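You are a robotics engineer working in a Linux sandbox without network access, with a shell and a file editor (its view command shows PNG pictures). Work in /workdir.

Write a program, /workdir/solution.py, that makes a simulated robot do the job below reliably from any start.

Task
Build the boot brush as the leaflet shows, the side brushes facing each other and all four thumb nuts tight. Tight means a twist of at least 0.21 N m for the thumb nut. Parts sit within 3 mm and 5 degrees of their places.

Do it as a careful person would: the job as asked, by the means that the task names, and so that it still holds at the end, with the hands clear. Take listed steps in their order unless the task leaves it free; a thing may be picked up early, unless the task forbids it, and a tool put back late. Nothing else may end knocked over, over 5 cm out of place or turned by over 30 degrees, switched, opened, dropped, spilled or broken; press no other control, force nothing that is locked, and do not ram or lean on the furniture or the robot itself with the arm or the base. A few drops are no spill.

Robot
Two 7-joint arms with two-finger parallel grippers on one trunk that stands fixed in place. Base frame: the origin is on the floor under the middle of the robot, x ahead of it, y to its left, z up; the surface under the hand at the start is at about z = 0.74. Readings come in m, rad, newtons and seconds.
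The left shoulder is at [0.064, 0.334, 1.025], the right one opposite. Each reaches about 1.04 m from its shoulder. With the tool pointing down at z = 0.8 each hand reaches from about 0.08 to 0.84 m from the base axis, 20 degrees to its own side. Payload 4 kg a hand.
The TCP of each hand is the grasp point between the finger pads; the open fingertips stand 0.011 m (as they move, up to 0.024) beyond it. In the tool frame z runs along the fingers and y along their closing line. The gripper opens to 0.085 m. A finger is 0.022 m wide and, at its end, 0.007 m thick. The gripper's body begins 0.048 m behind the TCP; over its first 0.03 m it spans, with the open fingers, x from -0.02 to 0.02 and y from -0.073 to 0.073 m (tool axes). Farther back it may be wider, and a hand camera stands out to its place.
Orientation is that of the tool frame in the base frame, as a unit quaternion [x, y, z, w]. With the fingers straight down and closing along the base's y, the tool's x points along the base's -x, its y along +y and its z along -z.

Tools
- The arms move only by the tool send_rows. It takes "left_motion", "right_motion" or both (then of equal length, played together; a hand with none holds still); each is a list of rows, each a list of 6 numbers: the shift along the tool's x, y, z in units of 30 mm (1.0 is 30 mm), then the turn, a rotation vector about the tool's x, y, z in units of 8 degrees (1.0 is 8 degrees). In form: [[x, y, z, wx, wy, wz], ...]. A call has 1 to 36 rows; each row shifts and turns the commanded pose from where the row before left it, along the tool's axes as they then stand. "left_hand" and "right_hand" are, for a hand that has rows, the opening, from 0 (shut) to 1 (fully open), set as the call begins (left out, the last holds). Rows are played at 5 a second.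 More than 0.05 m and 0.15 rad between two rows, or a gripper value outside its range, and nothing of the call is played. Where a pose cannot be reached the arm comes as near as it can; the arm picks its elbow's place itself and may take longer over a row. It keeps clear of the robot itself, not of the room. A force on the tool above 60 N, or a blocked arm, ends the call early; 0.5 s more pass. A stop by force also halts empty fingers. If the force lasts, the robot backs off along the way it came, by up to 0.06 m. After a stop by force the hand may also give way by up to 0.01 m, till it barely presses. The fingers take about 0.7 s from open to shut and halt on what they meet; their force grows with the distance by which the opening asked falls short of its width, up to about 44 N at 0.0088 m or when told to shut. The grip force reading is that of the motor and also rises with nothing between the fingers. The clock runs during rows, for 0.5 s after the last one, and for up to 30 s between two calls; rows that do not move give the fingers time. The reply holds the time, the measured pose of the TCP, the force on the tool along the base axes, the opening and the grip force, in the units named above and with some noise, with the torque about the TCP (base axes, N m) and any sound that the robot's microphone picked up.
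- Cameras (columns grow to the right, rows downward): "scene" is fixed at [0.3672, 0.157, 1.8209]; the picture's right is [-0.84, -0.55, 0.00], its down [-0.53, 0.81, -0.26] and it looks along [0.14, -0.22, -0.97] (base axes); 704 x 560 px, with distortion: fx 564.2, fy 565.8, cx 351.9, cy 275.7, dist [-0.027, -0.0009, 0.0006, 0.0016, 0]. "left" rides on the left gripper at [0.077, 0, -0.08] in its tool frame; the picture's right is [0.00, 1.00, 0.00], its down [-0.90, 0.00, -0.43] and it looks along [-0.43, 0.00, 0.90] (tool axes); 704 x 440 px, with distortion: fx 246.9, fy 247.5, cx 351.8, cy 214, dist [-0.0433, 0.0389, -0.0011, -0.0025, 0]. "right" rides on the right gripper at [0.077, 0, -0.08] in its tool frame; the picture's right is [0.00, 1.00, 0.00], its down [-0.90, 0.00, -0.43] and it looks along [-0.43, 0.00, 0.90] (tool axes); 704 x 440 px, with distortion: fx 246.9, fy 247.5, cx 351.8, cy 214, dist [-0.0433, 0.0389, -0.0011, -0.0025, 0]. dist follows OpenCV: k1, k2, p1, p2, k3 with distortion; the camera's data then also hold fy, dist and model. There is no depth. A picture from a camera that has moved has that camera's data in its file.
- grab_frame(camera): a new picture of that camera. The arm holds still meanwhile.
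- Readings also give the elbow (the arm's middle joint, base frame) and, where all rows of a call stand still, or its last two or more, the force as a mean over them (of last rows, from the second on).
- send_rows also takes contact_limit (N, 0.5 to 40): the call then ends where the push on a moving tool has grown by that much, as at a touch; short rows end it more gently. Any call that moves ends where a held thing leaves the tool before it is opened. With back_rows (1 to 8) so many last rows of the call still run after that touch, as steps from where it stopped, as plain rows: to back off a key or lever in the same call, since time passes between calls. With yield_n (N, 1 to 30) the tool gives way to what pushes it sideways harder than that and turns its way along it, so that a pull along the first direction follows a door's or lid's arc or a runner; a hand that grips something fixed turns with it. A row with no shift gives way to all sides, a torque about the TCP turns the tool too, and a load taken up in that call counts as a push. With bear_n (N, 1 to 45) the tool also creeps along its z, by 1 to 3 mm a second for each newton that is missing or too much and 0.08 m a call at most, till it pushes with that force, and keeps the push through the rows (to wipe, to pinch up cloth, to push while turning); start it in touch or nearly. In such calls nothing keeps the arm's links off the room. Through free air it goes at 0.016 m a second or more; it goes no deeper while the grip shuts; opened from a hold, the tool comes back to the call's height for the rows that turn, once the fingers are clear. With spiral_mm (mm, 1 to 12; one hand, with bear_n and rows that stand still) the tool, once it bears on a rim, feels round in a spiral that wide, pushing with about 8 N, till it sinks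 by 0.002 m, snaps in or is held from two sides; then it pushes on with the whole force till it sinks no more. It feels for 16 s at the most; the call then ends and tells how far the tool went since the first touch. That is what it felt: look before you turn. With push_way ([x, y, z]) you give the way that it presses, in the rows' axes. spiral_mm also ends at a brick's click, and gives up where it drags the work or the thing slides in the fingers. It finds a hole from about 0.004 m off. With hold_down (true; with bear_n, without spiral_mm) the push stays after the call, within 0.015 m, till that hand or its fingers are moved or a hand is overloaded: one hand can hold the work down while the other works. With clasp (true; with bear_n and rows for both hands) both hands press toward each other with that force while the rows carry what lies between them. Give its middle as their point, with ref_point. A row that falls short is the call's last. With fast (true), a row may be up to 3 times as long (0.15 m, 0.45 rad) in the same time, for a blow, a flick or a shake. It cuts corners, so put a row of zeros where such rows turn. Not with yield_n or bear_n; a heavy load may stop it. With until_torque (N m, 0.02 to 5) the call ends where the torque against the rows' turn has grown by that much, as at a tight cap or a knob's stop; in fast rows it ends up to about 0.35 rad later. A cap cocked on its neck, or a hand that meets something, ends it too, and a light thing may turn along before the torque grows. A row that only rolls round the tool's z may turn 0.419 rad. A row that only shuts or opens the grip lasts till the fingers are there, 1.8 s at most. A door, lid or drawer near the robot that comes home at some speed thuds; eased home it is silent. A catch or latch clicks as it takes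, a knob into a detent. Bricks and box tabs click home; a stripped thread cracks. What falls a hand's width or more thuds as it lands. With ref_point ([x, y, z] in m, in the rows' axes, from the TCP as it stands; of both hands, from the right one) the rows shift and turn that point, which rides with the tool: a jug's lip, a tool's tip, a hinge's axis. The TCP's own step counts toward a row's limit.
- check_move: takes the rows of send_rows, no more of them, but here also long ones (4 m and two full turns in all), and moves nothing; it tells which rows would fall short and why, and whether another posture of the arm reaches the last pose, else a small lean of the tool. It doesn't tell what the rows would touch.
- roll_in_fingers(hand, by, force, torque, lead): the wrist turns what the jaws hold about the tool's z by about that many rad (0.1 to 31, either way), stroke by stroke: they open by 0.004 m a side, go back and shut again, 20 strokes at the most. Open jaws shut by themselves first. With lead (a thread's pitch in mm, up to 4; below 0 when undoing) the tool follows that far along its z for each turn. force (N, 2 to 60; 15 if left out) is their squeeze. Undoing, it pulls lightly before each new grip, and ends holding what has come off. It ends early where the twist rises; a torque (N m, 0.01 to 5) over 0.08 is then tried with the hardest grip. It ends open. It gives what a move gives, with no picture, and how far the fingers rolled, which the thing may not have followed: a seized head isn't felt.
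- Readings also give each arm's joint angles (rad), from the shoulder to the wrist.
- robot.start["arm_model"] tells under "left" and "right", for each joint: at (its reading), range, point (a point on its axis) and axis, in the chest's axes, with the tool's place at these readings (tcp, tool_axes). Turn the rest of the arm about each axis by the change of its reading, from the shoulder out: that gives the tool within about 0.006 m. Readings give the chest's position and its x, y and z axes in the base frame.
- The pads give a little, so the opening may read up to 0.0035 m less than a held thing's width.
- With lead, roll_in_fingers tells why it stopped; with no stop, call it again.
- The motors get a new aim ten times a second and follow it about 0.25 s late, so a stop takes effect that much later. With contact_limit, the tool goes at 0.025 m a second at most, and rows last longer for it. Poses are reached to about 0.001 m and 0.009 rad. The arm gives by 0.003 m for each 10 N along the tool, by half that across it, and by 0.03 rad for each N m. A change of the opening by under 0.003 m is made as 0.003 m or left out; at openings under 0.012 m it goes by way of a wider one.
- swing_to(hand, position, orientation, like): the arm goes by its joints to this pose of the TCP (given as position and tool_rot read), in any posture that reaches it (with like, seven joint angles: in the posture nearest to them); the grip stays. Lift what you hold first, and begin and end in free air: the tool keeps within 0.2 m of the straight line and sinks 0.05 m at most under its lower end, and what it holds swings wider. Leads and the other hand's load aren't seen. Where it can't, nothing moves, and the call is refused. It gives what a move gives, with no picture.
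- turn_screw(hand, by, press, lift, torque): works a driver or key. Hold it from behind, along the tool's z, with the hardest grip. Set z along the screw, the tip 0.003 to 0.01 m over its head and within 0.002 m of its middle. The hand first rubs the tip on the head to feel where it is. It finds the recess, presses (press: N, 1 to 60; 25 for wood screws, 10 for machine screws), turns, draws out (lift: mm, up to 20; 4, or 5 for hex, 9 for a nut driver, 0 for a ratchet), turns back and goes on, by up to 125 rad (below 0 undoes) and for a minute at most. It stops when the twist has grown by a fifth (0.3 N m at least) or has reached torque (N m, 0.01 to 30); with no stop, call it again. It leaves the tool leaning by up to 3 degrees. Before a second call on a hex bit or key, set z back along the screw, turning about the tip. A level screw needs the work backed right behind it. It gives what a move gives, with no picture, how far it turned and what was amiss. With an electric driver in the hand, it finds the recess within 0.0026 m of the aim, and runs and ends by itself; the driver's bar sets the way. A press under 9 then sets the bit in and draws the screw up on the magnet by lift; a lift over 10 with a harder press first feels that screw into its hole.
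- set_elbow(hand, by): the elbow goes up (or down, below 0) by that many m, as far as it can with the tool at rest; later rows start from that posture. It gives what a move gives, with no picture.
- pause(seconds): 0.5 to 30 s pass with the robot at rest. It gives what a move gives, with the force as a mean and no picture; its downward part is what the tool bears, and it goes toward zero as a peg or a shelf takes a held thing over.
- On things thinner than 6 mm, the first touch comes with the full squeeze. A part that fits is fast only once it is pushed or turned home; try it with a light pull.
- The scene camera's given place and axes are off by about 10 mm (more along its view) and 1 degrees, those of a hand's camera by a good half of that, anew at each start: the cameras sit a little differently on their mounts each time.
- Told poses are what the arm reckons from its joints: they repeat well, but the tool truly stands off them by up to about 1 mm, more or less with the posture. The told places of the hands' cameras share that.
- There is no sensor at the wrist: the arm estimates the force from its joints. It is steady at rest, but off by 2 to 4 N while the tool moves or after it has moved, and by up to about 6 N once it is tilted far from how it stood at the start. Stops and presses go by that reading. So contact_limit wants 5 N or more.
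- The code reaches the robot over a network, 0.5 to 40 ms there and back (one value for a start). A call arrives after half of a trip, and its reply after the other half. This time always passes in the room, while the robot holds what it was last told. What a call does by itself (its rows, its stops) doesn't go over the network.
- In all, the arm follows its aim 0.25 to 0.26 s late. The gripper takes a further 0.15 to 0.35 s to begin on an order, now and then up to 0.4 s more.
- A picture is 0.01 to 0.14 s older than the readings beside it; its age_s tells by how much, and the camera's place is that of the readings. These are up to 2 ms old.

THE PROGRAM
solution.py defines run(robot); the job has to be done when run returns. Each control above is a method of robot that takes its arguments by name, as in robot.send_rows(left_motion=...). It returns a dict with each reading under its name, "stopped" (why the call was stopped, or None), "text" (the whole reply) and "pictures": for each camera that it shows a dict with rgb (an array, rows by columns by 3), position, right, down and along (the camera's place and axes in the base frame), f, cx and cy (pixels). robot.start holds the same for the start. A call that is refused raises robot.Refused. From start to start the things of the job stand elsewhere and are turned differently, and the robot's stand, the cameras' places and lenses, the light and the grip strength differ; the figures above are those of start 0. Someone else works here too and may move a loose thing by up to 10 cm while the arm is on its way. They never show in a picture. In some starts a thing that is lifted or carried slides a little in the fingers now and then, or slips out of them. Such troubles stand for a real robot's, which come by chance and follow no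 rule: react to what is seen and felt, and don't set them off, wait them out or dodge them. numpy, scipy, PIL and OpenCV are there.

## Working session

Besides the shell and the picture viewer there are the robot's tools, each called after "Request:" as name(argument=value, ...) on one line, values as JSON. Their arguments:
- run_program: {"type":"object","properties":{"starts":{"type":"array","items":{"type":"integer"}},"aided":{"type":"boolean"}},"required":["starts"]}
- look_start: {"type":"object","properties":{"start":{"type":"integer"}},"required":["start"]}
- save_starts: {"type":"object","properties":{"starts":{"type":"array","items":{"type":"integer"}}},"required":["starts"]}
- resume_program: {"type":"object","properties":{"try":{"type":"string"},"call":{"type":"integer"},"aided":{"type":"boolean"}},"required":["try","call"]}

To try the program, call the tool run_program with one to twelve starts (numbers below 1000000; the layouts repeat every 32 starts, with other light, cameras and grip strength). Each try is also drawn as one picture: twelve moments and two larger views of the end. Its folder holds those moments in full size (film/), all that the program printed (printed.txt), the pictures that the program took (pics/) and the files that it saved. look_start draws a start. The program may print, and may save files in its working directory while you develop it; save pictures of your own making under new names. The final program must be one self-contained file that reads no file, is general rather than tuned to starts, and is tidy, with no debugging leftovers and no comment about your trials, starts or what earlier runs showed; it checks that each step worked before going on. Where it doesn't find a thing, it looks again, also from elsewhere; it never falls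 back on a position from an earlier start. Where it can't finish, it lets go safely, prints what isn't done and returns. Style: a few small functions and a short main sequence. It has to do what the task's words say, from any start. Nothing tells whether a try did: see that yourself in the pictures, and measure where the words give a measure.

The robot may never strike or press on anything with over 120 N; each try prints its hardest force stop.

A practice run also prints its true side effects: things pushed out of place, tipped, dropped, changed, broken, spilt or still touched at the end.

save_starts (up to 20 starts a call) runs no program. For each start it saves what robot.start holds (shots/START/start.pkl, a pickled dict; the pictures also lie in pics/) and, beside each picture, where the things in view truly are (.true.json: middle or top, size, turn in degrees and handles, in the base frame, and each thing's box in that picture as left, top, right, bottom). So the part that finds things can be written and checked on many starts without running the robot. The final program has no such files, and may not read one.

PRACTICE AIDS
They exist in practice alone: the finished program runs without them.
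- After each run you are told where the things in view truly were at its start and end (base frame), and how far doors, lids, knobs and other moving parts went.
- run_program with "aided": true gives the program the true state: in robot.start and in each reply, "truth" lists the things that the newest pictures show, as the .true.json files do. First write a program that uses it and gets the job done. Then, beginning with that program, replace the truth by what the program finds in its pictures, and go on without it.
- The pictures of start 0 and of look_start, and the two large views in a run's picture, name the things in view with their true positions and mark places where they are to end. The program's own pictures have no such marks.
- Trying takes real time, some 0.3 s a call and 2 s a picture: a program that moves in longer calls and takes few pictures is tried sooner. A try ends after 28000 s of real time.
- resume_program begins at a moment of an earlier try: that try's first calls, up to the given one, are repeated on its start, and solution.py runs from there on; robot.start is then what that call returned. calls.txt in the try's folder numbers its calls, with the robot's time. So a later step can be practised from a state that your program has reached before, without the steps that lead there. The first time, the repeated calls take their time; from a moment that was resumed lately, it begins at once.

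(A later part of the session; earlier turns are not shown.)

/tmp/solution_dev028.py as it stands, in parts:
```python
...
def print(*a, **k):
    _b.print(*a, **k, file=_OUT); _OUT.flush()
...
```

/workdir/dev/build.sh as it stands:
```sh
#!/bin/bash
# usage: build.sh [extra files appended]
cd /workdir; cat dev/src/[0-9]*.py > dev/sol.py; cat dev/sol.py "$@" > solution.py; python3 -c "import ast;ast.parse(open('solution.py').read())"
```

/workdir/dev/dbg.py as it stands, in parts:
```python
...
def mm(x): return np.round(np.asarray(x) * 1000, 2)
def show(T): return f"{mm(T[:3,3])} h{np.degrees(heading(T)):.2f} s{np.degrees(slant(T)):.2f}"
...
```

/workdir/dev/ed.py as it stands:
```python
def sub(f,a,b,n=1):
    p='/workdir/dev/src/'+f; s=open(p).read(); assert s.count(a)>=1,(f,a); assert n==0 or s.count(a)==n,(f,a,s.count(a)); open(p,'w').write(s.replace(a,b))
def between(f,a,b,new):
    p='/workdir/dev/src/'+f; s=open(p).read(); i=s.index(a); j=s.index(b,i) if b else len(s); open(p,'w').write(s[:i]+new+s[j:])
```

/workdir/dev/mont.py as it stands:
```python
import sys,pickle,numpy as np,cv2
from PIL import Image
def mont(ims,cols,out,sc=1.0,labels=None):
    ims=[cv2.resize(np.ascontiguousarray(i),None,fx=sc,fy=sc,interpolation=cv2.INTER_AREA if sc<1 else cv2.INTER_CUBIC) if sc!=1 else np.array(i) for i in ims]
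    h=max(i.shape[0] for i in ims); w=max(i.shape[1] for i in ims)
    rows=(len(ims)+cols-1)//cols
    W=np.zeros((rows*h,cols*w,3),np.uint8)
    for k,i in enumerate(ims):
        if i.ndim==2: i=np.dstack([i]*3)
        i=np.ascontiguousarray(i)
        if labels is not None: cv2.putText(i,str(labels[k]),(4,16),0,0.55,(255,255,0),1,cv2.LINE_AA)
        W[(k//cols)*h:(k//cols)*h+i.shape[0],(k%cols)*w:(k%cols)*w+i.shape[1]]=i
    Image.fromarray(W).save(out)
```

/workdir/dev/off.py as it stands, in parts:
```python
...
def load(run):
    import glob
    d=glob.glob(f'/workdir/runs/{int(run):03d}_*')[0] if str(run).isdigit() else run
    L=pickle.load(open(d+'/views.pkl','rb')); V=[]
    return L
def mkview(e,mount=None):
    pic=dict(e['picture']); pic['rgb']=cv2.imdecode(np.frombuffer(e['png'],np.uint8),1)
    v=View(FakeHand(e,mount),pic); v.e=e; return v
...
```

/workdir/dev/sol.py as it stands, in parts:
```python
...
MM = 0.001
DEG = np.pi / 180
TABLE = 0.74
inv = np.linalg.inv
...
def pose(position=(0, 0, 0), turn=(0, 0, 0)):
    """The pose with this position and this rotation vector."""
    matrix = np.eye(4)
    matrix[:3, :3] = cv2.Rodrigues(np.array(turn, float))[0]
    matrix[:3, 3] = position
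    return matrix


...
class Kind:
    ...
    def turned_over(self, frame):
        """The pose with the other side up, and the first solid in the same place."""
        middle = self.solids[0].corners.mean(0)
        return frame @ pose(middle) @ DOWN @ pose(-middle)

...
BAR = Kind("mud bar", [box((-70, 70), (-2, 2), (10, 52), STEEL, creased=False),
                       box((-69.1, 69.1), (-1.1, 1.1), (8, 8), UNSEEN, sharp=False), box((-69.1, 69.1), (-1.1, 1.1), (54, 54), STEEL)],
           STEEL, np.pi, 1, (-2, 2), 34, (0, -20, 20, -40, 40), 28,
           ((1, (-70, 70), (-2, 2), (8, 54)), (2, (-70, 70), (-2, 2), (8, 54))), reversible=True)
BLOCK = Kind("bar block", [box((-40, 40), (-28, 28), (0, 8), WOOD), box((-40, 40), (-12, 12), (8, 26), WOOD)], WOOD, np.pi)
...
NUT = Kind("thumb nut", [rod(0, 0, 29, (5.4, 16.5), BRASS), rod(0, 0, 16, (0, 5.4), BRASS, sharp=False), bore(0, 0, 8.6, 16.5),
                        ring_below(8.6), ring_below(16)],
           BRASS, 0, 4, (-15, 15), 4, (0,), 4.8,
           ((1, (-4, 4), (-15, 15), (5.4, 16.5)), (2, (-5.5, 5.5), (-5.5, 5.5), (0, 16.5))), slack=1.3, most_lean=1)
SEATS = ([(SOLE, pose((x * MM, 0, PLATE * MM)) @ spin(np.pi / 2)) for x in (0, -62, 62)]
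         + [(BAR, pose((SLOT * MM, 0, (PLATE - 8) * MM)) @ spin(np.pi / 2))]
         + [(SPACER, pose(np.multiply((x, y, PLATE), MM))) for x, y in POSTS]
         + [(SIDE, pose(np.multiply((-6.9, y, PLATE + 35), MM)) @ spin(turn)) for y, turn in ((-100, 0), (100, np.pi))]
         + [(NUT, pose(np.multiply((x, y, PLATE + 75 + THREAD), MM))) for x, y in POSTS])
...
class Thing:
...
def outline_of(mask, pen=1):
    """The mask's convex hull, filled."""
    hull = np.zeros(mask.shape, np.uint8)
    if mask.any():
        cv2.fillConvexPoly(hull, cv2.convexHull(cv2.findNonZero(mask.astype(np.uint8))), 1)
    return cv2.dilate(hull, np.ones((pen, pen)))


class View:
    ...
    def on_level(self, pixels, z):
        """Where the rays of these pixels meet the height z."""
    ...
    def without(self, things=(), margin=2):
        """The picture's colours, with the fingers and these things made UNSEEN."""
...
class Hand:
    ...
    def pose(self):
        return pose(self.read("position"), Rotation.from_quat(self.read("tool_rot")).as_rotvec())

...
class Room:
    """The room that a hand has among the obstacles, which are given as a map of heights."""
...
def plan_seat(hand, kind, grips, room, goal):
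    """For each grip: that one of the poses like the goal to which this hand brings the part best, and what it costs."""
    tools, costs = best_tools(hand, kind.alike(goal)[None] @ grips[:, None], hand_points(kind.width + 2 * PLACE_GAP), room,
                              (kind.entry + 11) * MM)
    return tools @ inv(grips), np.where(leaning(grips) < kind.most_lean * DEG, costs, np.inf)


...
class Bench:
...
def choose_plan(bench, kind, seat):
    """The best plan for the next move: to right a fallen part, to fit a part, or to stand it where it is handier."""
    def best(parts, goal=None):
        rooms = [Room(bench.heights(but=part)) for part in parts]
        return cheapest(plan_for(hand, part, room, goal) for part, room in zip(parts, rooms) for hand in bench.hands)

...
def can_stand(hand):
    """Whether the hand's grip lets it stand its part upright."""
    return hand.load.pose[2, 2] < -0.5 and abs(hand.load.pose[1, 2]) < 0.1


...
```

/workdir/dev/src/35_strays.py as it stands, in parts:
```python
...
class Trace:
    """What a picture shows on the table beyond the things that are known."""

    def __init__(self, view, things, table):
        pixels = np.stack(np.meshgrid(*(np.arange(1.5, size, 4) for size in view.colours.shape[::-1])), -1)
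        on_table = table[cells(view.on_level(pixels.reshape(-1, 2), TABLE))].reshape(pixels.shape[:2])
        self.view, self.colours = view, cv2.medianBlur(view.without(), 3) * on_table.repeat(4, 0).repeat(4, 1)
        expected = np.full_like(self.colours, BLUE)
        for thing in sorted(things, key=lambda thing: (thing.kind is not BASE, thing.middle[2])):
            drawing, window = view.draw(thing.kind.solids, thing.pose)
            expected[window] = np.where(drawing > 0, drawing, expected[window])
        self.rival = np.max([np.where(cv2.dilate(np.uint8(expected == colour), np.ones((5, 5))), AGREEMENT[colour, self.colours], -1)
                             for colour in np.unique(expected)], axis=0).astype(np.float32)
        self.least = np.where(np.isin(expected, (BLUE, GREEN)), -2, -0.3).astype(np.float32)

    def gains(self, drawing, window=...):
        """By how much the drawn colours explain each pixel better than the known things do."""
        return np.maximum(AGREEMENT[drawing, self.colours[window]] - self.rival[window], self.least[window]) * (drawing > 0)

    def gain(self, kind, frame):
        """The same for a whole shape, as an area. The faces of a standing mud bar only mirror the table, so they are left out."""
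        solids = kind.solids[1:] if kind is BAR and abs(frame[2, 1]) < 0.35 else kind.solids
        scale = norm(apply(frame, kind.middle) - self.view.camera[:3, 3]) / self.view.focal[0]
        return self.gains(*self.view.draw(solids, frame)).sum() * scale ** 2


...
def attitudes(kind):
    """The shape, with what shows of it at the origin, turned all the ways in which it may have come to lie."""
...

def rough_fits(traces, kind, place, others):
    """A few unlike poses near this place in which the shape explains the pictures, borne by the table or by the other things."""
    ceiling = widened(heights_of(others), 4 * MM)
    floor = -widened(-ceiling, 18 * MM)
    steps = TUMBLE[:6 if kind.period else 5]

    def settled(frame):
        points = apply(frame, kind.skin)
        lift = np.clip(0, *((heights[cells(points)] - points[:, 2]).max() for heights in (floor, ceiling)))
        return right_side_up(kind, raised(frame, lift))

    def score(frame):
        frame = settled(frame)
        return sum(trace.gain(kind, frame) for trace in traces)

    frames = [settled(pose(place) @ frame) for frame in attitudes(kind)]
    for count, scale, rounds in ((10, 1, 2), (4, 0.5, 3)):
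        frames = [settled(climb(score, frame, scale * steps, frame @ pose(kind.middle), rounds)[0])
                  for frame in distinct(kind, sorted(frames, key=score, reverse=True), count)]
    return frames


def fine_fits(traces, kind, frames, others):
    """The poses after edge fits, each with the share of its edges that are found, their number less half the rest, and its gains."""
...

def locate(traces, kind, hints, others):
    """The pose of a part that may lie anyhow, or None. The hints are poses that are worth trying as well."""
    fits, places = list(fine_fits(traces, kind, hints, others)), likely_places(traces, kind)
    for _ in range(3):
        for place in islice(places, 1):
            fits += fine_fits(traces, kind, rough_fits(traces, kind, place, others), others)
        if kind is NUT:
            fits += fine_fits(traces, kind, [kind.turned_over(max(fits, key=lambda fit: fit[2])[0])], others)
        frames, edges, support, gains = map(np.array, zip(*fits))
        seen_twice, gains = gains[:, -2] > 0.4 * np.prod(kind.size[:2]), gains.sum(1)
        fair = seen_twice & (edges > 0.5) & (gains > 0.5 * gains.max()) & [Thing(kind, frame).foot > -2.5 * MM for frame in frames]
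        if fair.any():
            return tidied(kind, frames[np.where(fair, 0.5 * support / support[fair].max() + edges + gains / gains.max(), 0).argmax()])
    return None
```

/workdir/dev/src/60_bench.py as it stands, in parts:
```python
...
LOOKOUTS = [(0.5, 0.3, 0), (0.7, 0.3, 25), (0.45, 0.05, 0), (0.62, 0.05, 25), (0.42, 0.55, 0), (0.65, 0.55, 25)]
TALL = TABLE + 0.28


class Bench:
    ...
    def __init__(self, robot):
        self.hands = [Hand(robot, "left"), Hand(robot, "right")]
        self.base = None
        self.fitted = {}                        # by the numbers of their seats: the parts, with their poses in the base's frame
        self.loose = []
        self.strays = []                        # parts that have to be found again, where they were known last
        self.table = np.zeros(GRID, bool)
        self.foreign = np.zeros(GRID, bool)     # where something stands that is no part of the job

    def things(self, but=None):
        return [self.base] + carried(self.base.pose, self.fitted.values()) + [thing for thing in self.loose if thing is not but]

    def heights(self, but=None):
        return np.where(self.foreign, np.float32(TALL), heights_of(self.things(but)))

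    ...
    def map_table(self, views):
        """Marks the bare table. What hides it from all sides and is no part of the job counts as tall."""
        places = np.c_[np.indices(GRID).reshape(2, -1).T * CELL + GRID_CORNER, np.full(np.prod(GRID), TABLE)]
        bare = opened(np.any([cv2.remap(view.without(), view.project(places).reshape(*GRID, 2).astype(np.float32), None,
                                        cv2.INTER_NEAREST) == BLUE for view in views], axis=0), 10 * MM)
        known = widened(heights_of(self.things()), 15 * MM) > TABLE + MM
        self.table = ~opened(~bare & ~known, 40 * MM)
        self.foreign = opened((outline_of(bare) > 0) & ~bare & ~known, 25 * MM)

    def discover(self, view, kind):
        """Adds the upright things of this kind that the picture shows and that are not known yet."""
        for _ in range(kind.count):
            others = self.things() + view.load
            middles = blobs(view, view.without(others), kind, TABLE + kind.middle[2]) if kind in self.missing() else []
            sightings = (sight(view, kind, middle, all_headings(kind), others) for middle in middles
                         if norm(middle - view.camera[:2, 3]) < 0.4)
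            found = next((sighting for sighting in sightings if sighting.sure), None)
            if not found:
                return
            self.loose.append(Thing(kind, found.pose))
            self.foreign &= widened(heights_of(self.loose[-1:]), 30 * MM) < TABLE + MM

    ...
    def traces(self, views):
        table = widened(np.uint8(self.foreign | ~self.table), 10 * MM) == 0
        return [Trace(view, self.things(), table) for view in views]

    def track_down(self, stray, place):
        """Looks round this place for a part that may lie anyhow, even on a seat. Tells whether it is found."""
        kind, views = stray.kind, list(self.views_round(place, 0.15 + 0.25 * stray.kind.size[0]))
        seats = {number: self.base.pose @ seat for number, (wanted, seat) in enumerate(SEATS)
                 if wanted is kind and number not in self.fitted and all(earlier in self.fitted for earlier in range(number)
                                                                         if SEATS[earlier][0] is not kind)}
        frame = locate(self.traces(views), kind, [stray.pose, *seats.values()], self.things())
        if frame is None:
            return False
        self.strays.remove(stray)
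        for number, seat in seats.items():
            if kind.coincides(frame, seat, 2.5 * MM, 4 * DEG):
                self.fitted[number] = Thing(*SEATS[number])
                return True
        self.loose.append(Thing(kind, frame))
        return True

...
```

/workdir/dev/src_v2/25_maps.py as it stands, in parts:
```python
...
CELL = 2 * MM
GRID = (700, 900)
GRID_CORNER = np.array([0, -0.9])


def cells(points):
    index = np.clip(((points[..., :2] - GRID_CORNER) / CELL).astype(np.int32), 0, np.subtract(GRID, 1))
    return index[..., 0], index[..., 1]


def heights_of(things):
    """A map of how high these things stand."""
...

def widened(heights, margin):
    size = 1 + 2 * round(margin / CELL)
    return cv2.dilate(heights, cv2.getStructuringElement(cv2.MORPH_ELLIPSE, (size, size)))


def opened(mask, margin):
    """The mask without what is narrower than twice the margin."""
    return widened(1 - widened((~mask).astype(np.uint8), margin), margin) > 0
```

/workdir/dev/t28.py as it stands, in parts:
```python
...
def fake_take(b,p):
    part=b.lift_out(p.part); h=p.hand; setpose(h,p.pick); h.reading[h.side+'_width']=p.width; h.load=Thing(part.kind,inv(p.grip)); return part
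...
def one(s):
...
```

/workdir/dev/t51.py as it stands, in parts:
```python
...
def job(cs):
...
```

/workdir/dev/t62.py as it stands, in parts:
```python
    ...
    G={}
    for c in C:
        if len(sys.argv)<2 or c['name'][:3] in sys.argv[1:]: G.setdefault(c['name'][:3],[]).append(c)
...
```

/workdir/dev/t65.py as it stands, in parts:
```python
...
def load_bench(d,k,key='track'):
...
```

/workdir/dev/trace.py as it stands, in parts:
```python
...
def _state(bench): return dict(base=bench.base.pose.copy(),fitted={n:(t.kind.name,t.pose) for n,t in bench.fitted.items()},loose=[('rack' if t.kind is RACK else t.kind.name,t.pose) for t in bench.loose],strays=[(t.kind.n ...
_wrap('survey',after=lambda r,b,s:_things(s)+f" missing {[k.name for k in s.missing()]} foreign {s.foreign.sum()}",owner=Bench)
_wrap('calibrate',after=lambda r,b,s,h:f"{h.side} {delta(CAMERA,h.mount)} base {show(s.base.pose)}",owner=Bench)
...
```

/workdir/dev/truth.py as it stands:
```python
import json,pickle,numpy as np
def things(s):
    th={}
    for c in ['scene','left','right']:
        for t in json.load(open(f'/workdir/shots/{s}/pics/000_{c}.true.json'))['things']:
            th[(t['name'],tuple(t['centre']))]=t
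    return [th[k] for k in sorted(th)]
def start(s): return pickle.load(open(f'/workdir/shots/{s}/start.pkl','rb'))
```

View /tmp/a.png

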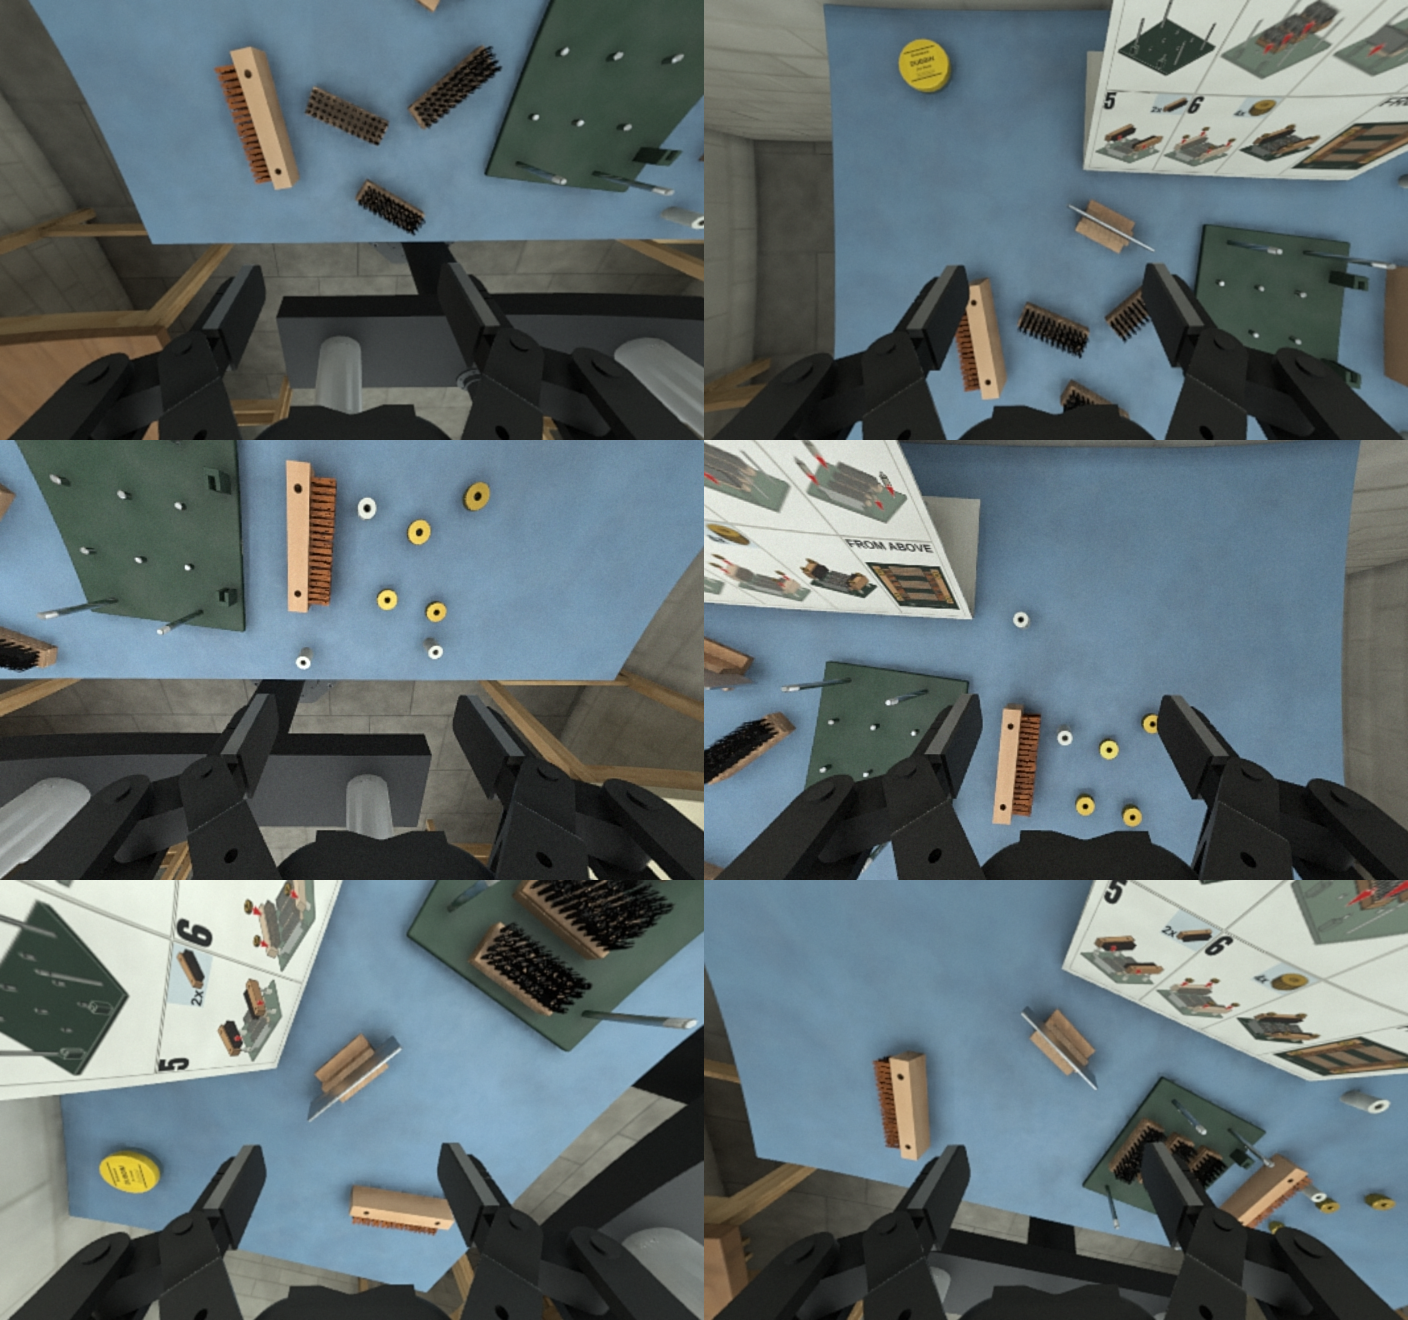

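```bash
cd /workdir/dev; python3 - <<'E'
from off import *
for s in range(32):
    t=[t for t in true_things(s) if 'leaflet' in t['name']]
    print(s,[{k:v for k,v in x.items() if k not in('name','box','handles')} for x in t])
E
```

```text
0 []
1 []
2 []
3 []
4 []
5 []
6 []
7 []
8 []
9 []
10 []
11 []
12 []
13 []
14 []
15 []
16 []
17 []
18 []
19 []
20 []
21 []
22 []
23 []
24 []
25 []
26 []
27 []
28 []
29 []
30 []
31 []
```

```bash
cd /workdir/dev; python3 - <<'E'
from off import *
for d in sorted(glob.glob('/workdir/runs/030*')):
    L=pickle.load(open(d+'/views.pkl','rb'))
    for e in L:
        t=[t for t in (e['truth'] or []) if 'leaflet' in t['name']]
        if t: print(d[-3:],[{k:v for k,v in x.items() if k not in('name','box')} for x in t]); break
E
```

```text
338 [{'centre': [0.896, -0.1, 0.873], 'size': [0.42, 0.193, 0.265], 'yaw': -83.0, 'tilt': 0, 'foot_top_z': [0.74, 1.005]}]
339 [{'centre': [0.93, 0.058, 0.873], 'size': [0.42, 0.193, 0.265], 'yaw': -86.0, 'tilt': 0, 'foot_top_z': [0.74, 1.005]}]
340 [{'centre': [0.885, -0.058, 0.873], 'size': [0.42, 0.193, 0.265], 'yaw': -82.0, 'tilt': 0, 'foot_top_z': [0.74, 1.005]}]
341 [{'centre': [0.93, 0.01, 0.873], 'size': [0.42, 0.193, 0.265], 'yaw': -88.0, 'tilt': 0, 'foot_top_z': [0.74, 1.005]}]
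343 [{'centre': [0.938, 0.114, 0.873], 'size': [0.42, 0.193, 0.265], 'yaw': -86.0, 'tilt': 0, 'foot_top_z': [0.74, 1.005]}]
345 [{'centre': [0.905, 0.024, 0.873], 'size': [0.42, 0.193, 0.265], 'yaw': -83.0, 'tilt': 0, 'foot_top_z': [0.74, 1.005]}]
346 [{'centre': [0.89, 0.041, 0.873], 'size': [0.42, 0.193, 0.265], 'yaw': -93.0, 'tilt': 0, 'foot_top_z': [0.74, 1.005]}]
347 [{'centre': [1.001, -0.009, 0.873], 'size': [0.42, 0.193, 0.265], 'yaw': -91.0, 'tilt': 0, 'foot_top_z': [0.74, 1.005]}]
348 [{'centre': [0.962, 0.031, 0.873], 'size': [0.42, 0.193, 0.265], 'yaw': -91.0, 'tilt': 0, 'foot_top_z': [0.74, 1.005]}]
349 [{'centre': [0.941, -0.063, 0.873], 'size': [0.42, 0.193, 0.265], 'yaw': -89.0, 'tilt': 0, 'foot_top_z': [0.74, 1.005]}]
350 [{'centre': [0.902, 0.154, 0.873], 'size': [0.42, 0.193, 0.265], 'yaw': -89.0, 'tilt': 0, 'foot_top_z': [0.74, 1.005]}]
351 [{'centre': [0.915, 0.068, 0.873], 'size': [0.42, 0.193, 0.265], 'yaw': -100.0, 'tilt': 0, 'foot_top_z': [0.74, 1.005]}]
```

```bash
cd /workdir/dev; cp -r src src_v3; python3 - <<'E'
from ed import *
sub('25_maps.py','''def widened(heights, margin):''','''def foreign_heights(mask):
    """A map of how high what covers these cells may stand. The leaflet is the tallest, and leans back from its near edge."""
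    depth = cv2.dilate(np.cumsum(mask, axis=0, dtype=np.float32) * CELL, np.ones((1, 41)))
    return TABLE + mask * np.minimum(30 * MM + 2 * depth, TALLEST)


def widened(heights, margin):''')
sub('25_maps.py','''GRID_CORNER = np.array([0, -0.9])
''','''GRID_CORNER = np.array([0, -0.9])
TALLEST = 0.28
''')
sub('60_bench.py','''TALL = TABLE + 0.28
''','')
sub('60_bench.py','''        self.foreign = np.zeros(GRID, bool)     # where something stands that is no part of the job''',
'''        self.foreign = heights_of([])           # of what is no part of the job''')
sub('60_bench.py','''np.where(self.foreign, np.float32(TALL), heights_of(self.things(but)))''','''np.maximum(self.foreign, heights_of(self.things(but)))''')
sub('60_bench.py','''"""Marks the bare table. What hides it from all sides and is no part of the job counts as tall."""''','''"""Marks the table, and what hides it from all sides and is no part of the job."""''')
sub('60_bench.py','''self.foreign = opened((outline_of(bare) > 0) & ~bare & ~known, 25 * MM)''','''self.foreign = foreign_heights(opened((outline_of(bare) > 0) & ~bare & ~known, 25 * MM))''')
sub('60_bench.py','''self.foreign &= widened(heights_of(self.loose[-1:]), 30 * MM) < TABLE + MM''','''self.foreign[widened(heights_of(self.loose[-1:]), 30 * MM) > TABLE + MM] = TABLE''')
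sub('60_bench.py','''        table = widened(np.uint8(self.foreign | ~self.table), 10 * MM) == 0
        return [Trace(view, self.things(), table) for view in views]''','''        screen = widened(np.maximum(self.foreign, TABLE + 2 * MM * ~self.table), 10 * MM)
        return [Trace(view, self.things(), screen) for view in views]''')
sub('35_strays.py','''    """What a picture shows on the table beyond the things that are known."""

    def __init__(self, view, things, table):
        pixels = np.stack(np.meshgrid(*(np.arange(1.5, size, 4) for size in view.colours.shape[::-1])), -1)
        on_table = table[cells(view.on_level(pixels.reshape(-1, 2), TABLE))].reshape(pixels.shape[:2])
        self.view, self.colours = view, cv2.medianBlur(view.without(), 3) * on_table.repeat(4, 0).repeat(4, 1)''',
'''    """What a picture shows beyond the things that are known. What lies in or behind the screen, a map of heights, is left out."""

    def __init__(self, view, things, screen):
        pixels = np.stack(np.meshgrid(*(np.arange(1.5, size, 4) for size in view.colours.shape[::-1])), -1)
        clear = np.all([screen[cells(view.on_level(pixels.reshape(-1, 2), z))] < z + MM
                        for z in TABLE + np.arange(0, TALLEST, 20 * MM)], axis=0).reshape(pixels.shape[:2])
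        self.view, self.colours = view, cv2.medianBlur(view.without(), 3) * clear.repeat(4, 0).repeat(4, 1)''')
sub('60_bench.py','''        frame = locate(self.traces(views), kind, [stray.pose, *seats.values()], self.things())''',
'''        racks = [thing.pose for thing in self.loose if kind is BAR and thing.kind is BLOCK]
        frame = locate(self.traces(views), kind, [stray.pose, *seats.values(), *racks], self.things())''')
E
sed -i 's/foreign {s.foreign.sum()}/foreign {(s.foreign>TABLE+MM).sum()}/' trace.py
sed -i 's/b.table,b.foreign=pickle.load(open(f.\/tmp\/B{s}.pkl.,.rb.))/b.table,fo=pickle.load(open(f"\/tmp\/B{s}.pkl","rb")); b.foreign=foreign_heights(fo)/' t28.py
sed -i 's/return z\[.table.\],z\[.foreign.\]/return z["table"],foreign_heights(z["foreign"])/' t51.py
grep -n foreign t28.py t51.py; bash build.sh dev/dbg.py dev/trace.py
cat >> t65.py <<'E'
    print('block',show(blk.pose),[t for t in L[36]['truth'] if 'mud' in t['name']], b.foreign.dtype)
    fr=locate(tr,BAR,[st['pose'],blk.pose],b.things()); th=Thing(BAR,fr); print(show(fr),mm(th.middle),th.foot,th.upright)
    b.loose.append(th); p=choose_plan(b,BAR,SEATS[3][1]); print(p.hand.side,show(p.grip),show(p.pick),p.cost,p.goal)
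    fake_take(b,p); print(can_stand(p.hand), plan_seat(p.hand,BAR,inv(p.hand.load.pose)[None],Room(b.heights()),b.base.pose@SEATS[3][1])[1])
E
python3 t65.py
```

```text
t28.py:4:    b=Bench(Rob(start(s%32))); base,loose,b.table,fo=pickle.load(open(f"/tmp/B{s}.pkl","rb")); b.foreign=foreign_heights(fo)
t51.py:12:        b.map_table(vs); np.savez(fn,table=b.table,foreign=b.foreign)
t51.py:13:    z=np.load(fn); return z["table"],foreign_heights(z["foreign"])
t51.py:15:    f=c['fall']; st=c['name'][:3]; b=Bench(Rob(start(int(st)%32))); b.table,b.foreign=MAPS(st); b.base=Thing(BASE,f['base'])
[713.66 222.15 734.54] h63.02 s2.52 0.7518656716417911 336.5 [334. 423. 550. 553.] 224.00000000000003
[712.17 223.04 732.  ] h63.06 s0.00 0.702247191011236 295.50000000000006 [ -1. 208. 531. 547.] 224.00000000000003
[713.67 222.14 734.54] h63.01 s2.53 0.753731343283582 337.99999999999994 [334. 423. 550. 553.] 224.00000000000003
[712.17 223.04 732.  ] h63.06 s0.00 0.700374531835206 294.0 [ -1. 208. 537. 547.] 224.00000000000003
place [725.58 252.9  790.68]
   [717.97 230.04 739.2 ] h62.92 s4.21 0.73 320 [425. 473. 481. 602.]
   [717.54 226.99 734.48] h62.94 s3.84 0.61 221 [282. 421. 579. 628.]
   [712.17 223.04 732.  ] h63.06 s0.00 0.7 296 [ -1. 208. 517. 547.]
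   [718.26 272.32 816.2 ] h-164.10 s89.60 0.25 -56 [-175.  -50.  -16.   62.]
   [724.12 275.52 822.52] h172.55 s92.68 0.35 14 [-196.  -51.  -27.  112.]
   [753.99 206.99 808.23] h34.71 s91.00 0.23 -68 [-165.  -68.  -20.   15.]
   [751.78 206.09 811.12] h21.81 s93.78 0.26 -49 [-185.  -88.  -24.   22.]
   [748.17 257.89 818.64] h137.02 s90.26 0.3 -24 [-121.  -98.  -56.  144.]
   [744.06 262.35 818.86] h148.90 s89.92 0.31 -18 [-139.  -95.  -64.   56.]
place [684.   172.   793.96]
   [714.03 221.95 739.29] h62.99 s4.39 0.96 501 [505. 535. 537. 632.]
   [713.58 222.18 734.49] h63.02 s2.42 0.76 341 [371. 422. 550. 560.]
   [712.17 223.04 732.  ] h63.06 s0.00 0.7 294 [ -1. 208. 517. 547.]
   [667.02 179.15 818.14] h-90.24 s90.20 0.19 -98 [-118.  -98.  -28.   74.]
   [672.28 175.29 817.4 ] h-26.75 s89.94 0.22 -77 [-116. -106.  -46.   43.]
   [712.62 147.23 815.47] h27.22 s89.63 0.24 -74 [-4593. -4302. -2808.  -502.]
   [712.07 146.73 815.79] h26.35 s89.93 0.23 -85 [-182. -106.    5.   32.]
   [643.31 201.42 810.81] h-134.02 s86.96 0.16 -116 [-129. -121.  -96.  -64.]
   [641.5  199.22 810.  ] h150.39 s90.00 0.18 -117 [-95. -94. -79. -24.]
   [643.19 201.33 811.8 ] h-103.02 s90.39 0.16 -114 [-123. -118.  -92.  -29.]
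   [642.51 199.87 810.  ] h97.40 s90.00 0.17 -125 [-102.  -98.  -77.  -17.]
block [713.11 221.12 740.  ] h61.66 s0.00 [{'name': 'mud bar', 'centre': [0.712, 0.223, 0.771], 'size': [0.14, 0.004, 0.046], 'yaw': -117.0, 'tilt': 4, 'foot_top_z': [0.748, 0.794]}] float32
[717.97 230.04 739.2 ] h62.92 s4.21 [716.06 231.28 770.11] 0.006558058637575748 False
left [-0.    0.   56.23] h180.00 s180.00 [714.51 232.3  795.27] h-117.08 s175.79 1.3553952787183308 None
True [0.0694]
```

```bash
cd /workdir/dev; python3 - <<'E'
from ed import *
sub('35_strays.py','''def locate(traces, kind, hints, others):''','''def lookalikes(kind, frame):
    """The poses for which a fit may have mistaken this one."""
    if kind is BAR:
        return [frame @ pose((x * MM, 0, z * MM)) for x, z in ((-9, 0), (9, 0), (0, -5), (0, 5))]
    return [kind.turned_over(frame)] if kind is NUT else []


def locate(traces, kind, hints, others):''')
sub('35_strays.py','''        if kind is NUT:
            fits += fine_fits(traces, kind, [kind.turned_over(max(fits, key=lambda fit: fit[2])[0])], others)
''','''        fits += fine_fits(traces, kind, lookalikes(kind, max(fits, key=lambda fit: fit[2])[0]), others)
''')
E
sed -i 's/np.savez(fn,table=b.table,foreign=b.foreign)/np.savez(fn,table=b.table,foreign=b.foreign>TABLE+MM)/' t51.py
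bash build.sh dev/dbg.py dev/trace.py; python3 t65.py | tail -3; cp /tmp/fallres.pkl /tmp/fallres_old.pkl;  export OMP_NUM_THREADS=1 OPENBLAS_NUM_THREADS=1; time python3 t62.py
```

```text
 [ 0.      0.      1.      0.7457]
 [ 0.      0.      0.      1.    ]]
True [0.2533]
221_26 sole b foot0 err [-0.2 -0.1 -0.5] tilt 0 s0 gain [8753. 7885. 7587. 8783. 7290. 7385. 8469.] edges 0.91 t7 
212_37 mud ba foot14 err [-0.5 -0.5 -0.3] tilt 0 s0 gain [438. 447. 762. 456. 579. 525. 468.] edges 0.83 t9 
222_80 thumb  foot0 err [ 0.3 -0.7 -0.2] tilt 0 s0 gain [1607. 1472. 1542. 1482. 1617. 1479. 1502.] edges 0.89 t5 
225_41 mud ba foot14 err [-0.4  0.6  0.3] tilt 12 s12 gain [496. 825. 378. 370. 745. 399.] edges 0.82 t7 
225_49 spacer foot0 err [-0.1 -0.3 -0. ] tilt 90 s90 gain [2056. 2493.] edges 0.63 t1 
227_33 mud ba foot40 err [-0.4 -0.2 -0.3] tilt 23 s24 gain [5304. 2697.   25. 1134.  599.] edges 0.79 t7 
227_40 spacer foot14 err [0.6 0.4 0.1] tilt 0 s0 gain [796. 714. 745. 711.] edges 0.96 t2 
227_46 side b foot13 err [-0.2  0.2 -0.1] tilt 90 s90 gain [13690. 11040. 13760. 19755. 10700.] edges 0.88 t6 
227_53 thumb  foot0 err None tilt None s180 gain [1457. 1427. 1467. 2582.    0. 2314.] edges 0.73 t4 
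227_61 spacer foot0 err None tilt None s90 gain [1786. 1837. 1966.] edges 0.83 t2 
227_81 thumb nut NONE []
225_53 side b foot39 err [ 0.2  0.  -0.1] tilt 15 s15 gain [19525. 23281. 10556. 19101. 18642. 15300. 17581.] edges 0.83 t9 
230_61 side b foot32 err [-1.3 -0.4 -0.1] tilt 129 s51 gain [10493. 12568. 20589.] edges 0.89 t4 
230_66 thumb  foot0 err [-1.   0.1 -0.2] tilt 0 s0 gain [1504. 1595. 1571. 1635.] edges 0.89 t3 
225_62 thumb  foot27 err None tilt None s89 gain [   0. 1268.  961. -718.  329. 1792. -433.] edges 0.58 t7 
      FALSE [574.7  154.65 783.01] h-78.91 s94.97 gain [   0. 1017. 1053. -167.  437. 1702.  132.] edges 0.46
225_71 spacer foot0 err None tilt None s90 gain [1754. 1782. 1880.] edges 0.65 t2 
225_76 side b foot-0 err None tilt None s88 gain [12159. 12751. 12157. 17286.] edges 0.74 t5 
225_82 thumb  foot0 err None tilt None s180 gain [1417. 1652. 1588. 1889.] edges 0.82 t3 
230_72 side b foot0 err [-0.4 -0.4 -0.5] tilt 90 s90 gain [15777. 15116. 12206. 12213. 13171. 13461. 12187.] edges 0.74 t10 
230_81 thumb  foot41 err [-0.7  0.2 -0.8] tilt 122 s121 gain [1187. 1149. 1018.  967.] edges 0.66 t3 
      FALSE [ 483.   -120.    764.85] h125.48 s141.73 gain [ 188. 1420. 2583.  797.] edges 0.70
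230_87 thumb  foot8 err None tilt None s129 gain [ 53. 857.   0. 704. 669.] edges 0.61 t3 
231_35 mud ba foot11 err [ 1.3 -0.2  1.6] tilt 36 s34 gain [4761. 3724. 1551. 3153. 2195. 2036. 3836.] edges 0.68 t10 
230_94 thumb  foot97 err None tilt None s1 gain [1067. 1143. 1552. 1280.] edges 0.84 t3 
      FALSE [ 474.33 -127.83  760.95] h-144.79 s124.69 gain [   0. 3677. 1420. 1689.] edges 0.80
231_44 spacer foot14 err [-0.   0.2 -0.3] tilt 0 s0 gain [636. 654. 602. 608. 654. 617. 594.] edges 0.89 t3 
232_73 side b foot44 err [ 0.7 -0.2  0.8] tilt 69 s70 gain [14667.  6312.  7595. 16499.  8711.  5566. 13339.] edges 0.88 t10 
232_82 thumb  foot0 err [ 0.2  0.3 -0.2] tilt 0 s0 gain [1462. 1585. 1619. 1552.] edges 0.89 t3 
232_88 thumb  foot0 err [ 1.   0.1 -0.2] tilt 0 s0 gain [1499. 1517. 1548. 3084.] edges 0.77 t3 
231_53 side b foot53 err [ 0.2 -0.4  0.5] tilt 90 s90 gain [11947. 10004.  9585.  8968. 10355.  9073.  9271.] edges 0.83 t10 
231_62 thumb  foot97 err [-0.4 -0.1  0.2] tilt 0 s0 gain [1539. 1231. 1514. 1466. 1324. 1522. 1490.] edges 0.79 t4 
232_94 thumb  foot53 err [-0.3 -0.3 -0.2] tilt 0 s1 gain [1250. 1226.  822. 1358. 1313. 1093. 1265.] edges 0.86 t4 
232_103 thumb nut NONE [([1.011, 0.088, 0.015], 90), ([0.545, 0.007, 0.801], 0), ([0.594, 0.168, 0.748], 0), ([1.035, 0.124, 0.015], 90)]
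231_71 spacer foot14 err [ 0.   0.1 -0.7] tilt 0 s0 gain [ 536.  686. -210.  609.  703.  667.  410.] edges 0.91 t3 
239_69 thumb  foot21 err [ 2.7 -2.  -0.5] tilt 91 s102 gain [ 477.  125. 1000.  598.] edges 0.70 t3 
239_75 thumb  foot0 err [-0.1 -0.4 -0.2] tilt 0 s0 gain [1489. 1513. 1524. 1631.] edges 0.80 t3 
239_81 thumb  foot96 err [-0.2 -0.3  0.6] tilt 0 s2 gain [991. 873. 956. 837. 842.] edges 0.75 t3 
239_88 thumb  foot0 err [ 0.2  0.  -0.2] tilt 0 s0 gain [1461. 1456. 1529. 1531. 1501. 1472. 1454.] edges 0.67 t6 
245_51 spacer foot0 err [ 0.3 -0.  -0. ] tilt 90 s90 gain [1736. 1797. 1793.] edges 0.77 t2 
245_56 side b foot-1 err [ 0.3 -0.3  0.4] tilt 85 s85 gain [17092. 18762. 19790. 15339.] edges 0.95 t5 
245_62 thumb  foot0 err [-0.3 -0.  -0.2] tilt 0 s0 gain [1484. 1521. 1547.] edges 0.95 t2 
231_80 side b foot53 err [0.3 0.3 0.3] tilt 6 s6 gain [ 9255.  8598.  8786. 11194. 10049.  9183.  8366.] edges 0.89 t11 
245_67 spacer foot14 err [ 0.2 -0.1 -0.3] tilt 0 s0 gain [339. 644. 628. 612. 666.] edges 0.98 t3 
231_89 thumb  foot53 err [-0.5 -0.2  0.6] tilt 0 s2 gain [1387.  891. 1471. 1340. 1529. 1487. 1463.] edges 0.80 t5 
      FALSE [505.88 -20.56 833.88] h-99.76 s38.49 gain [715.   5. 415.   0.   0.   0. 373.] edges 0.60
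249_30 sole b foot0 err [ 0.1  0.3 -0.5] tilt 0 s0 gain [6892. 6934. 6969.] edges 0.84 t3 
249_35 spacer foot0 err [ 1.1 -1.2 -0. ] tilt 90 s90 gain [492. 358.   0. 764. 135. 746.] edges 0.55 t4 
246_28 sole b foot13 err [0.2 0.5 0.3] tilt 114 s117 gain [ 9160. 10468.  8698.  6729. 10221.  7024.  7321.] edges 0.90 t5 
249_43 side b foot0 err [-0.6 -0.2  0. ] tilt 6 s0 gain [17320. 21430. 20520. 21445. 16625. 22317. 22180.] edges 0.35 t10 
246_37 mud ba foot-0 err [-0.4 -0.   0.7] tilt 93 s88 gain [11485. 12879. 11874. 10541. 12718. 10385.] edges 0.86 t6 
249_52 thumb  foot0 err [-0.4 -0.5  0.4] tilt 90 s90 gain [1011.  915. 1174.    0. 2311.] edges 0.76 t4 
246_45 spacer foot12 err [ 0.5 -0.3  0.6] tilt 90 s87 gain [ 607.  548. 1345.  553.  -18. 1921. 1258.] edges 0.82 t3 
249_74 side b foot13 err [ 0.4 -0.2  0.5] tilt 1 s1 gain [18321. 20098. 17596. 20019. 19802. 18578. 18522.] edges 0.97 t8 
249_83 thumb nut NONE [([0.601, -0.371, 0.755], 90), ([0.141, 0.087, 0.054], 0)]
249_92 spacer foot14 err [-0.1 -0.4  0.2] tilt 0 s0 gain [586. 539. 558. 606. 622. 544. 595.] edges 0.88 t3 
251_50 spacer foot0 err None tilt None s0 gain [1278. 1280. 1372. 1453.] edges 0.89 t2 
246_54 side b foot-1 err [ 0.2 -0.5  0.9] tilt 13 s13 gain [19471. 20789. 19229. 19039. 20701. 18153. 18290.] edges 0.95 t11 
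251_56 side b foot0 err None tilt None s90 gain [19423. 16825. 18892.] edges 0.99 t4 
251_61 thumb  foot96 err None tilt None s2 gain [1495. 1193. 1502. 1421. 1295. 1553. 1468.] edges 0.74 t4 
246_63 thumb  foot-0 err [-0.3  0.   1.1] tilt 146 s151 gain [1265. 1479. 1462. 1114. 1367. 1483. 1356.] edges 0.78 t4 
246_72 spacer foot0 err [ 0.3  0.1 -0. ] tilt 90 s90 gain [1597. 1533. 1940.] edges 0.71 t2 
251_70 spacer foot53 err None tilt None s0 gain [1310.  953. 1013.  676.] edges 0.79 t3 
251_76 side b foot-1 err [ 0.2 -1.2  0.4] tilt 93 s87 gain [17055. 21118. 21513. 15516. 21055. 16968.] edges 0.94 t7 
251_84 thumb  foot0 err [ 0.7 -1.3 -0.2] tilt 0 s0 gain [1507. 1501. 1263. 1570.] edges 0.96 t3 
246_77 side b foot0 err [ 0.4 -0.3  0. ] tilt 6 s0 gain [18168. 20822. 19360. 20469. 17848. 21318.] edges 0.36 t8 
251_90 thumb  foot0 err None tilt None s180 gain [1424. 1424. 1430. 1477. 1443. 1446.] edges 0.79 t4 
253_28 sole b foot13 err [ 0.2 -0.1 -0.1] tilt 19 s21 gain [3786. 4534. 5543. 4136. 5316. 5010. 3655.] edges 0.88 t6 
253_37 mud ba foot0 err [-0.   0.5  0. ] tilt 90 s90 gain [12694. 13430. 12254. 11257.] edges 0.88 t6 
253_43 spacer foot14 err [-0.2  0.5 -0. ] tilt 0 s0 gain [674. 652. 618. 600. 661. 656. 619.] edges 0.87 t3 
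253_52 side b foot0 err [ 0.2 -0.7 -0.5] tilt 90 s90 gain [15861. 11233. 13460.] edges 0.84 t4 
253_57 thumb  foot0 err [-0.2 -0.3 -0.2] tilt 0 s0 gain [1683. 1572. 1523. 1419. 1690.] edges 0.96 t3 
253_64 spacer foot0 err [ 0.5  0.3 -0. ] tilt 90 s90 gain [1927. 2315. 2188. 1945. 2188. 3027. 2351.] edges 0.82 t4 
253_73 side b foot13 err [ 0.1 -0.2 -0.1] tilt 90 s89 gain [15788. 18966.  9045. 10228. 18680. 14910.  7594.] edges 0.96 t9 multiprocessing.pool.RemoteTraceback: 
"""
Traceback (most recent call last):
  File "/workdir/dev/t62.py", line 6, in job
    tr=b.traces(views); fr=locate(tr,kind,[c['fall']['pose']],b.things())
                           ~~~~~~^^^^^^^^^^^^^^^^^^^^^^^^^^^^^^^^^^^^^^^^
  File "/workdir/dev/sol.py", line 874, in locate
    seen_twice, gains = gains[:, -2] > 0.4 * np.prod(kind.size[:2]), gains.sum(1)
                        ~~~~~^^^^^^^
IndexError: index -2 is out of bounds for axis 1 with size 1
"""

The above exception was the direct cause of the following exception:

Traceback (most recent call last):
  File "/workdir/dev/t62.py", line 22, in <module>
    R=sum(Pool(2).map(job,list(G.values()),1),[])
          ~~~~~~~~~~~^^^^^^^^^^^^^^^^^^^^^^^^
IndexError: index -2 is out of bounds for axis 1 with size 1

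real	7m49.467s
user	13m57.073s
sys	0m3.672s
```

```bash
cd /workdir/dev; sed -i 's/for c in C:$/for c in [c for c in C if len(c["es"])>1]:/' t62.py; python3 t65.py | tail -8; cat >> t65.py <<'E'
    b.loose.remove(th) if th in b.loose else 0
    fits=list(fine_fits(tr,BAR,[st['pose'],blk.pose],b.things())); best=max(fits,key=lambda f:f[2])[0]
    for f in fine_fits(tr,BAR,lookalikes(BAR,best),b.things()): print('  ',show(f[0]),round(f[1],2),round(f[2]),np.round(np.array(f[3])*1e6))
E
python3 t65.py | tail -16
```

```text
   [642.51 199.87 810.  ] h97.40 s90.00 0.17 -125 [-102.  -98.  -77.  -17.]
block [713.11 221.12 740.  ] h61.66 s0.00 [{'name': 'mud bar', 'centre': [0.712, 0.223, 0.771], 'size': [0.14, 0.004, 0.046], 'yaw': -117.0, 'tilt': 4, 'foot_top_z': [0.748, 0.794]}] float32
[712.46 222.78 732.  ] h63.02 s0.00 [712.46 222.78 763.  ] 0.0 True
left [-44.72   0.    61.21] h180.00 s165.00 [692.17 182.93 793.21] h-116.98 s165.00 0.9789040920793184 [[ 0.9908  0.1357 -0.      0.5642]
 [-0.1357  0.9908  0.     -0.1262]
 [ 0.      0.      1.      0.7457]
 [ 0.      0.      0.      1.    ]]
True [0.2533]
   [710.99 214.13 734.45] h62.96 s3.84 0.58 200 [310. 361. 472. 495.]
   [710.64 220.09 732.  ] h63.05 s0.00 0.58 198 [  6. 298. 501. 672.]
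   [713.61 222.11 734.39] h63.01 s2.46 0.76 346 [355. 433. 559. 593.]
   [712.17 223.04 732.  ] h63.06 s0.00 0.7 294 [ -1. 208. 531. 547.]
   [717.34 226.13 734.37] h62.93 s4.07 0.63 235 [309. 384. 507. 515.]
   [712.17 223.04 732.  ] h63.06 s0.00 0.7 294 [ -1. 208. 537. 547.]
   [713.7  222.22 734.38] h63.01 s2.50 0.76 342 [323. 439. 550. 611.]
   [712.17 223.04 732.  ] h63.06 s0.00 0.7 296 [ -1. 208. 517. 547.]
   [713.62 222.18 734.24] h63.01 s2.42 0.76 346 [319. 435. 541. 557.]
   [712.17 223.04 732.  ] h63.06 s0.00 0.7 294 [ -1. 208. 517. 547.]
   [713.63 222.19 734.26] h63.01 s2.43 0.76 344 [319. 435. 556. 599.]
   [712.17 223.04 732.  ] h63.06 s0.00 0.7 294 [ -1. 208. 531. 547.]
   [713.68 222.16 734.54] h63.02 s2.53 0.75 338 [337. 423. 550. 574.]
   [712.17 223.04 732.  ] h63.06 s0.00 0.7 294 [ -1. 208. 517. 547.]
   [713.67 222.16 734.52] h63.02 s2.53 0.75 338 [337. 423. 550. 553.]
   [712.17 223.04 732.  ] h63.06 s0.00 0.7 296 [ -1. 208. 537. 547.]
```

```bash
cd /workdir/dev; python3 - <<'E'
from ed import *
sub('35_strays.py','''def rough_fits(traces, kind, place, others):
    """A few unlike poses near this place in which the shape explains the pictures, borne by the table or by the other things."""''',
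'''def rough_fits(traces, kind, frames, others):
    """A few unlike poses near these in which the shape explains the pictures, borne by the table or by the other things."""''')
sub('35_strays.py','''    frames = [settled(pose(place) @ frame) for frame in attitudes(kind)]
''','''    frames = [settled(frame) for frame in frames]
''')
sub('35_strays.py','''rough_fits(traces, kind, place, others), others)''','''rough_fits(traces, kind, pose(place) @ attitudes(kind), others), others)''')
E
bash build.sh dev/dbg.py dev/trace.py
cat > t67.py <<'E'
from t65 import *
d='/workdir/runs/030_start346'
b,L,st=load_bench(d,35); views=[mkview(e) for e in L[35:39]]
tr=b.traces(views); blk=[t for t in b.loose if t.kind is BLOCK][0]
def pr(fs):
    for f in fs: print('  ',show(f[0]),round(f[1],2),round(f[2]),np.round(np.array(f[3])*1e6))
    print()
fits=list(fine_fits(tr,BAR,[st['pose'],blk.pose],b.things())); best=max(fits,key=lambda f:f[2])[0]
for s in (best,blk.pose,best@pose((0.009,0,0))):
    r=rough_fits(tr,BAR,[s],b.things()); print(show(r[0])); pr(fine_fits(tr,BAR,r,b.things()))
pr(fine_fits(tr,BAR,[blk.pose@pose(turn=(a*DEG,0,0)) for a in (-4,4)],b.things()))
pr(fine_fits(tr,BAR,[best@pose((0,y*MM,z*MM)) for y in (-2,2) for z in (-5,5)],b.things()))
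E
python3 t67.py
```

```text
[714.52 226.75 738.15] h63.01 s2.53
   [714.07 221.96 739.27] h62.99 s4.42 0.96 502 [515. 532. 540. 620.]
   [713.66 222.2  734.48] h63.02 s2.49 0.76 339 [337. 423. 551. 574.]
   [712.17 223.04 732.  ] h63.06 s0.00 0.7 296 [ -1. 208. 537. 547.]

[710.47 222.54 738.  ] h63.16 s0.00
   [713.66 222.22 734.5 ] h63.05 s2.48 0.75 334 [365. 422. 554. 558.]
   [712.17 223.04 732.  ] h63.06 s0.00 0.7 296 [ -1. 208. 537. 547.]
   [713.6  222.2  734.48] h63.02 s2.43 0.76 341 [332. 423. 550. 553.]
   [712.17 223.04 732.  ] h63.06 s0.00 0.7 296 [ -1. 208. 537. 547.]

[714.52 226.75 738.15] h63.01 s2.53
   [714.07 221.96 739.27] h62.99 s4.42 0.96 502 [515. 532. 540. 620.]
   [713.66 222.2  734.48] h63.02 s2.49 0.76 339 [337. 423. 551. 574.]
   [712.17 223.04 732.  ] h63.06 s0.00 0.7 296 [ -1. 208. 537. 547.]

   [714.06 221.94 739.32] h63.00 s4.43 0.96 501 [502. 532. 535. 625.]
   [713.68 222.13 734.54] h63.02 s2.54 0.75 336 [372. 423. 550. 553.]
   [712.17 223.04 732.  ] h63.06 s0.00 0.7 294 [ -1. 208. 531. 547.]
   [713.32 222.36 738.32] h63.01 s0.64 0.65 258 [ 22.  38. 301. 373.]
   [713.65 222.16 734.52] h63.01 s2.49 0.76 339 [332. 423. 550. 553.]
   [712.17 223.04 732.  ] h63.06 s0.00 0.7 296 [ -1. 208. 537. 547.]

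   [713.67 222.15 734.25] h63.01 s2.48 0.76 346 [302. 435. 539. 557.]
   [712.17 223.04 732.  ] h63.06 s0.00 0.7 296 [ -1. 208. 537. 547.]
   [713.69 222.17 734.26] h63.01 s2.49 0.76 344 [302. 435. 556. 598.]
   [712.17 223.04 732.  ] h63.06 s0.00 0.7 296 [ -1. 208. 547. 551.]
   [713.71 222.13 734.54] h63.02 s2.58 0.75 336 [337. 423. 550. 574.]
   [712.17 223.04 732.  ] h63.06 s0.00 0.7 296 [ -1. 208. 537. 547.]
   [713.7  222.14 734.54] h63.01 s2.56 0.75 335 [337. 423. 550. 574.]
   [712.17 223.04 732.  ] h63.06 s0.00 0.7 296 [ -1. 208. 531. 547.]
   [715.77 221.4  730.76] h63.13 s6.70 0.67 270 [ 89. 191. 354. 611.]
   [712.17 223.04 732.  ] h63.06 s0.00 0.7 296 [ -1. 208. 517. 547.]
   [713.6  222.23 734.24] h63.02 s2.37 0.77 350 [302. 435. 552. 598.]
   [712.17 223.04 732.  ] h63.06 s0.00 0.7 294 [ -1. 208. 517. 547.]
   [714.05 221.95 739.3 ] h63.00 s4.41 0.96 501 [505. 533. 535. 625.]
   [713.63 222.18 734.52] h63.02 s2.47 0.75 338 [334. 423. 550. 553.]
   [712.17 223.04 732.  ] h63.06 s0.00 0.7 294 [ -1. 208. 531. 547.]
```

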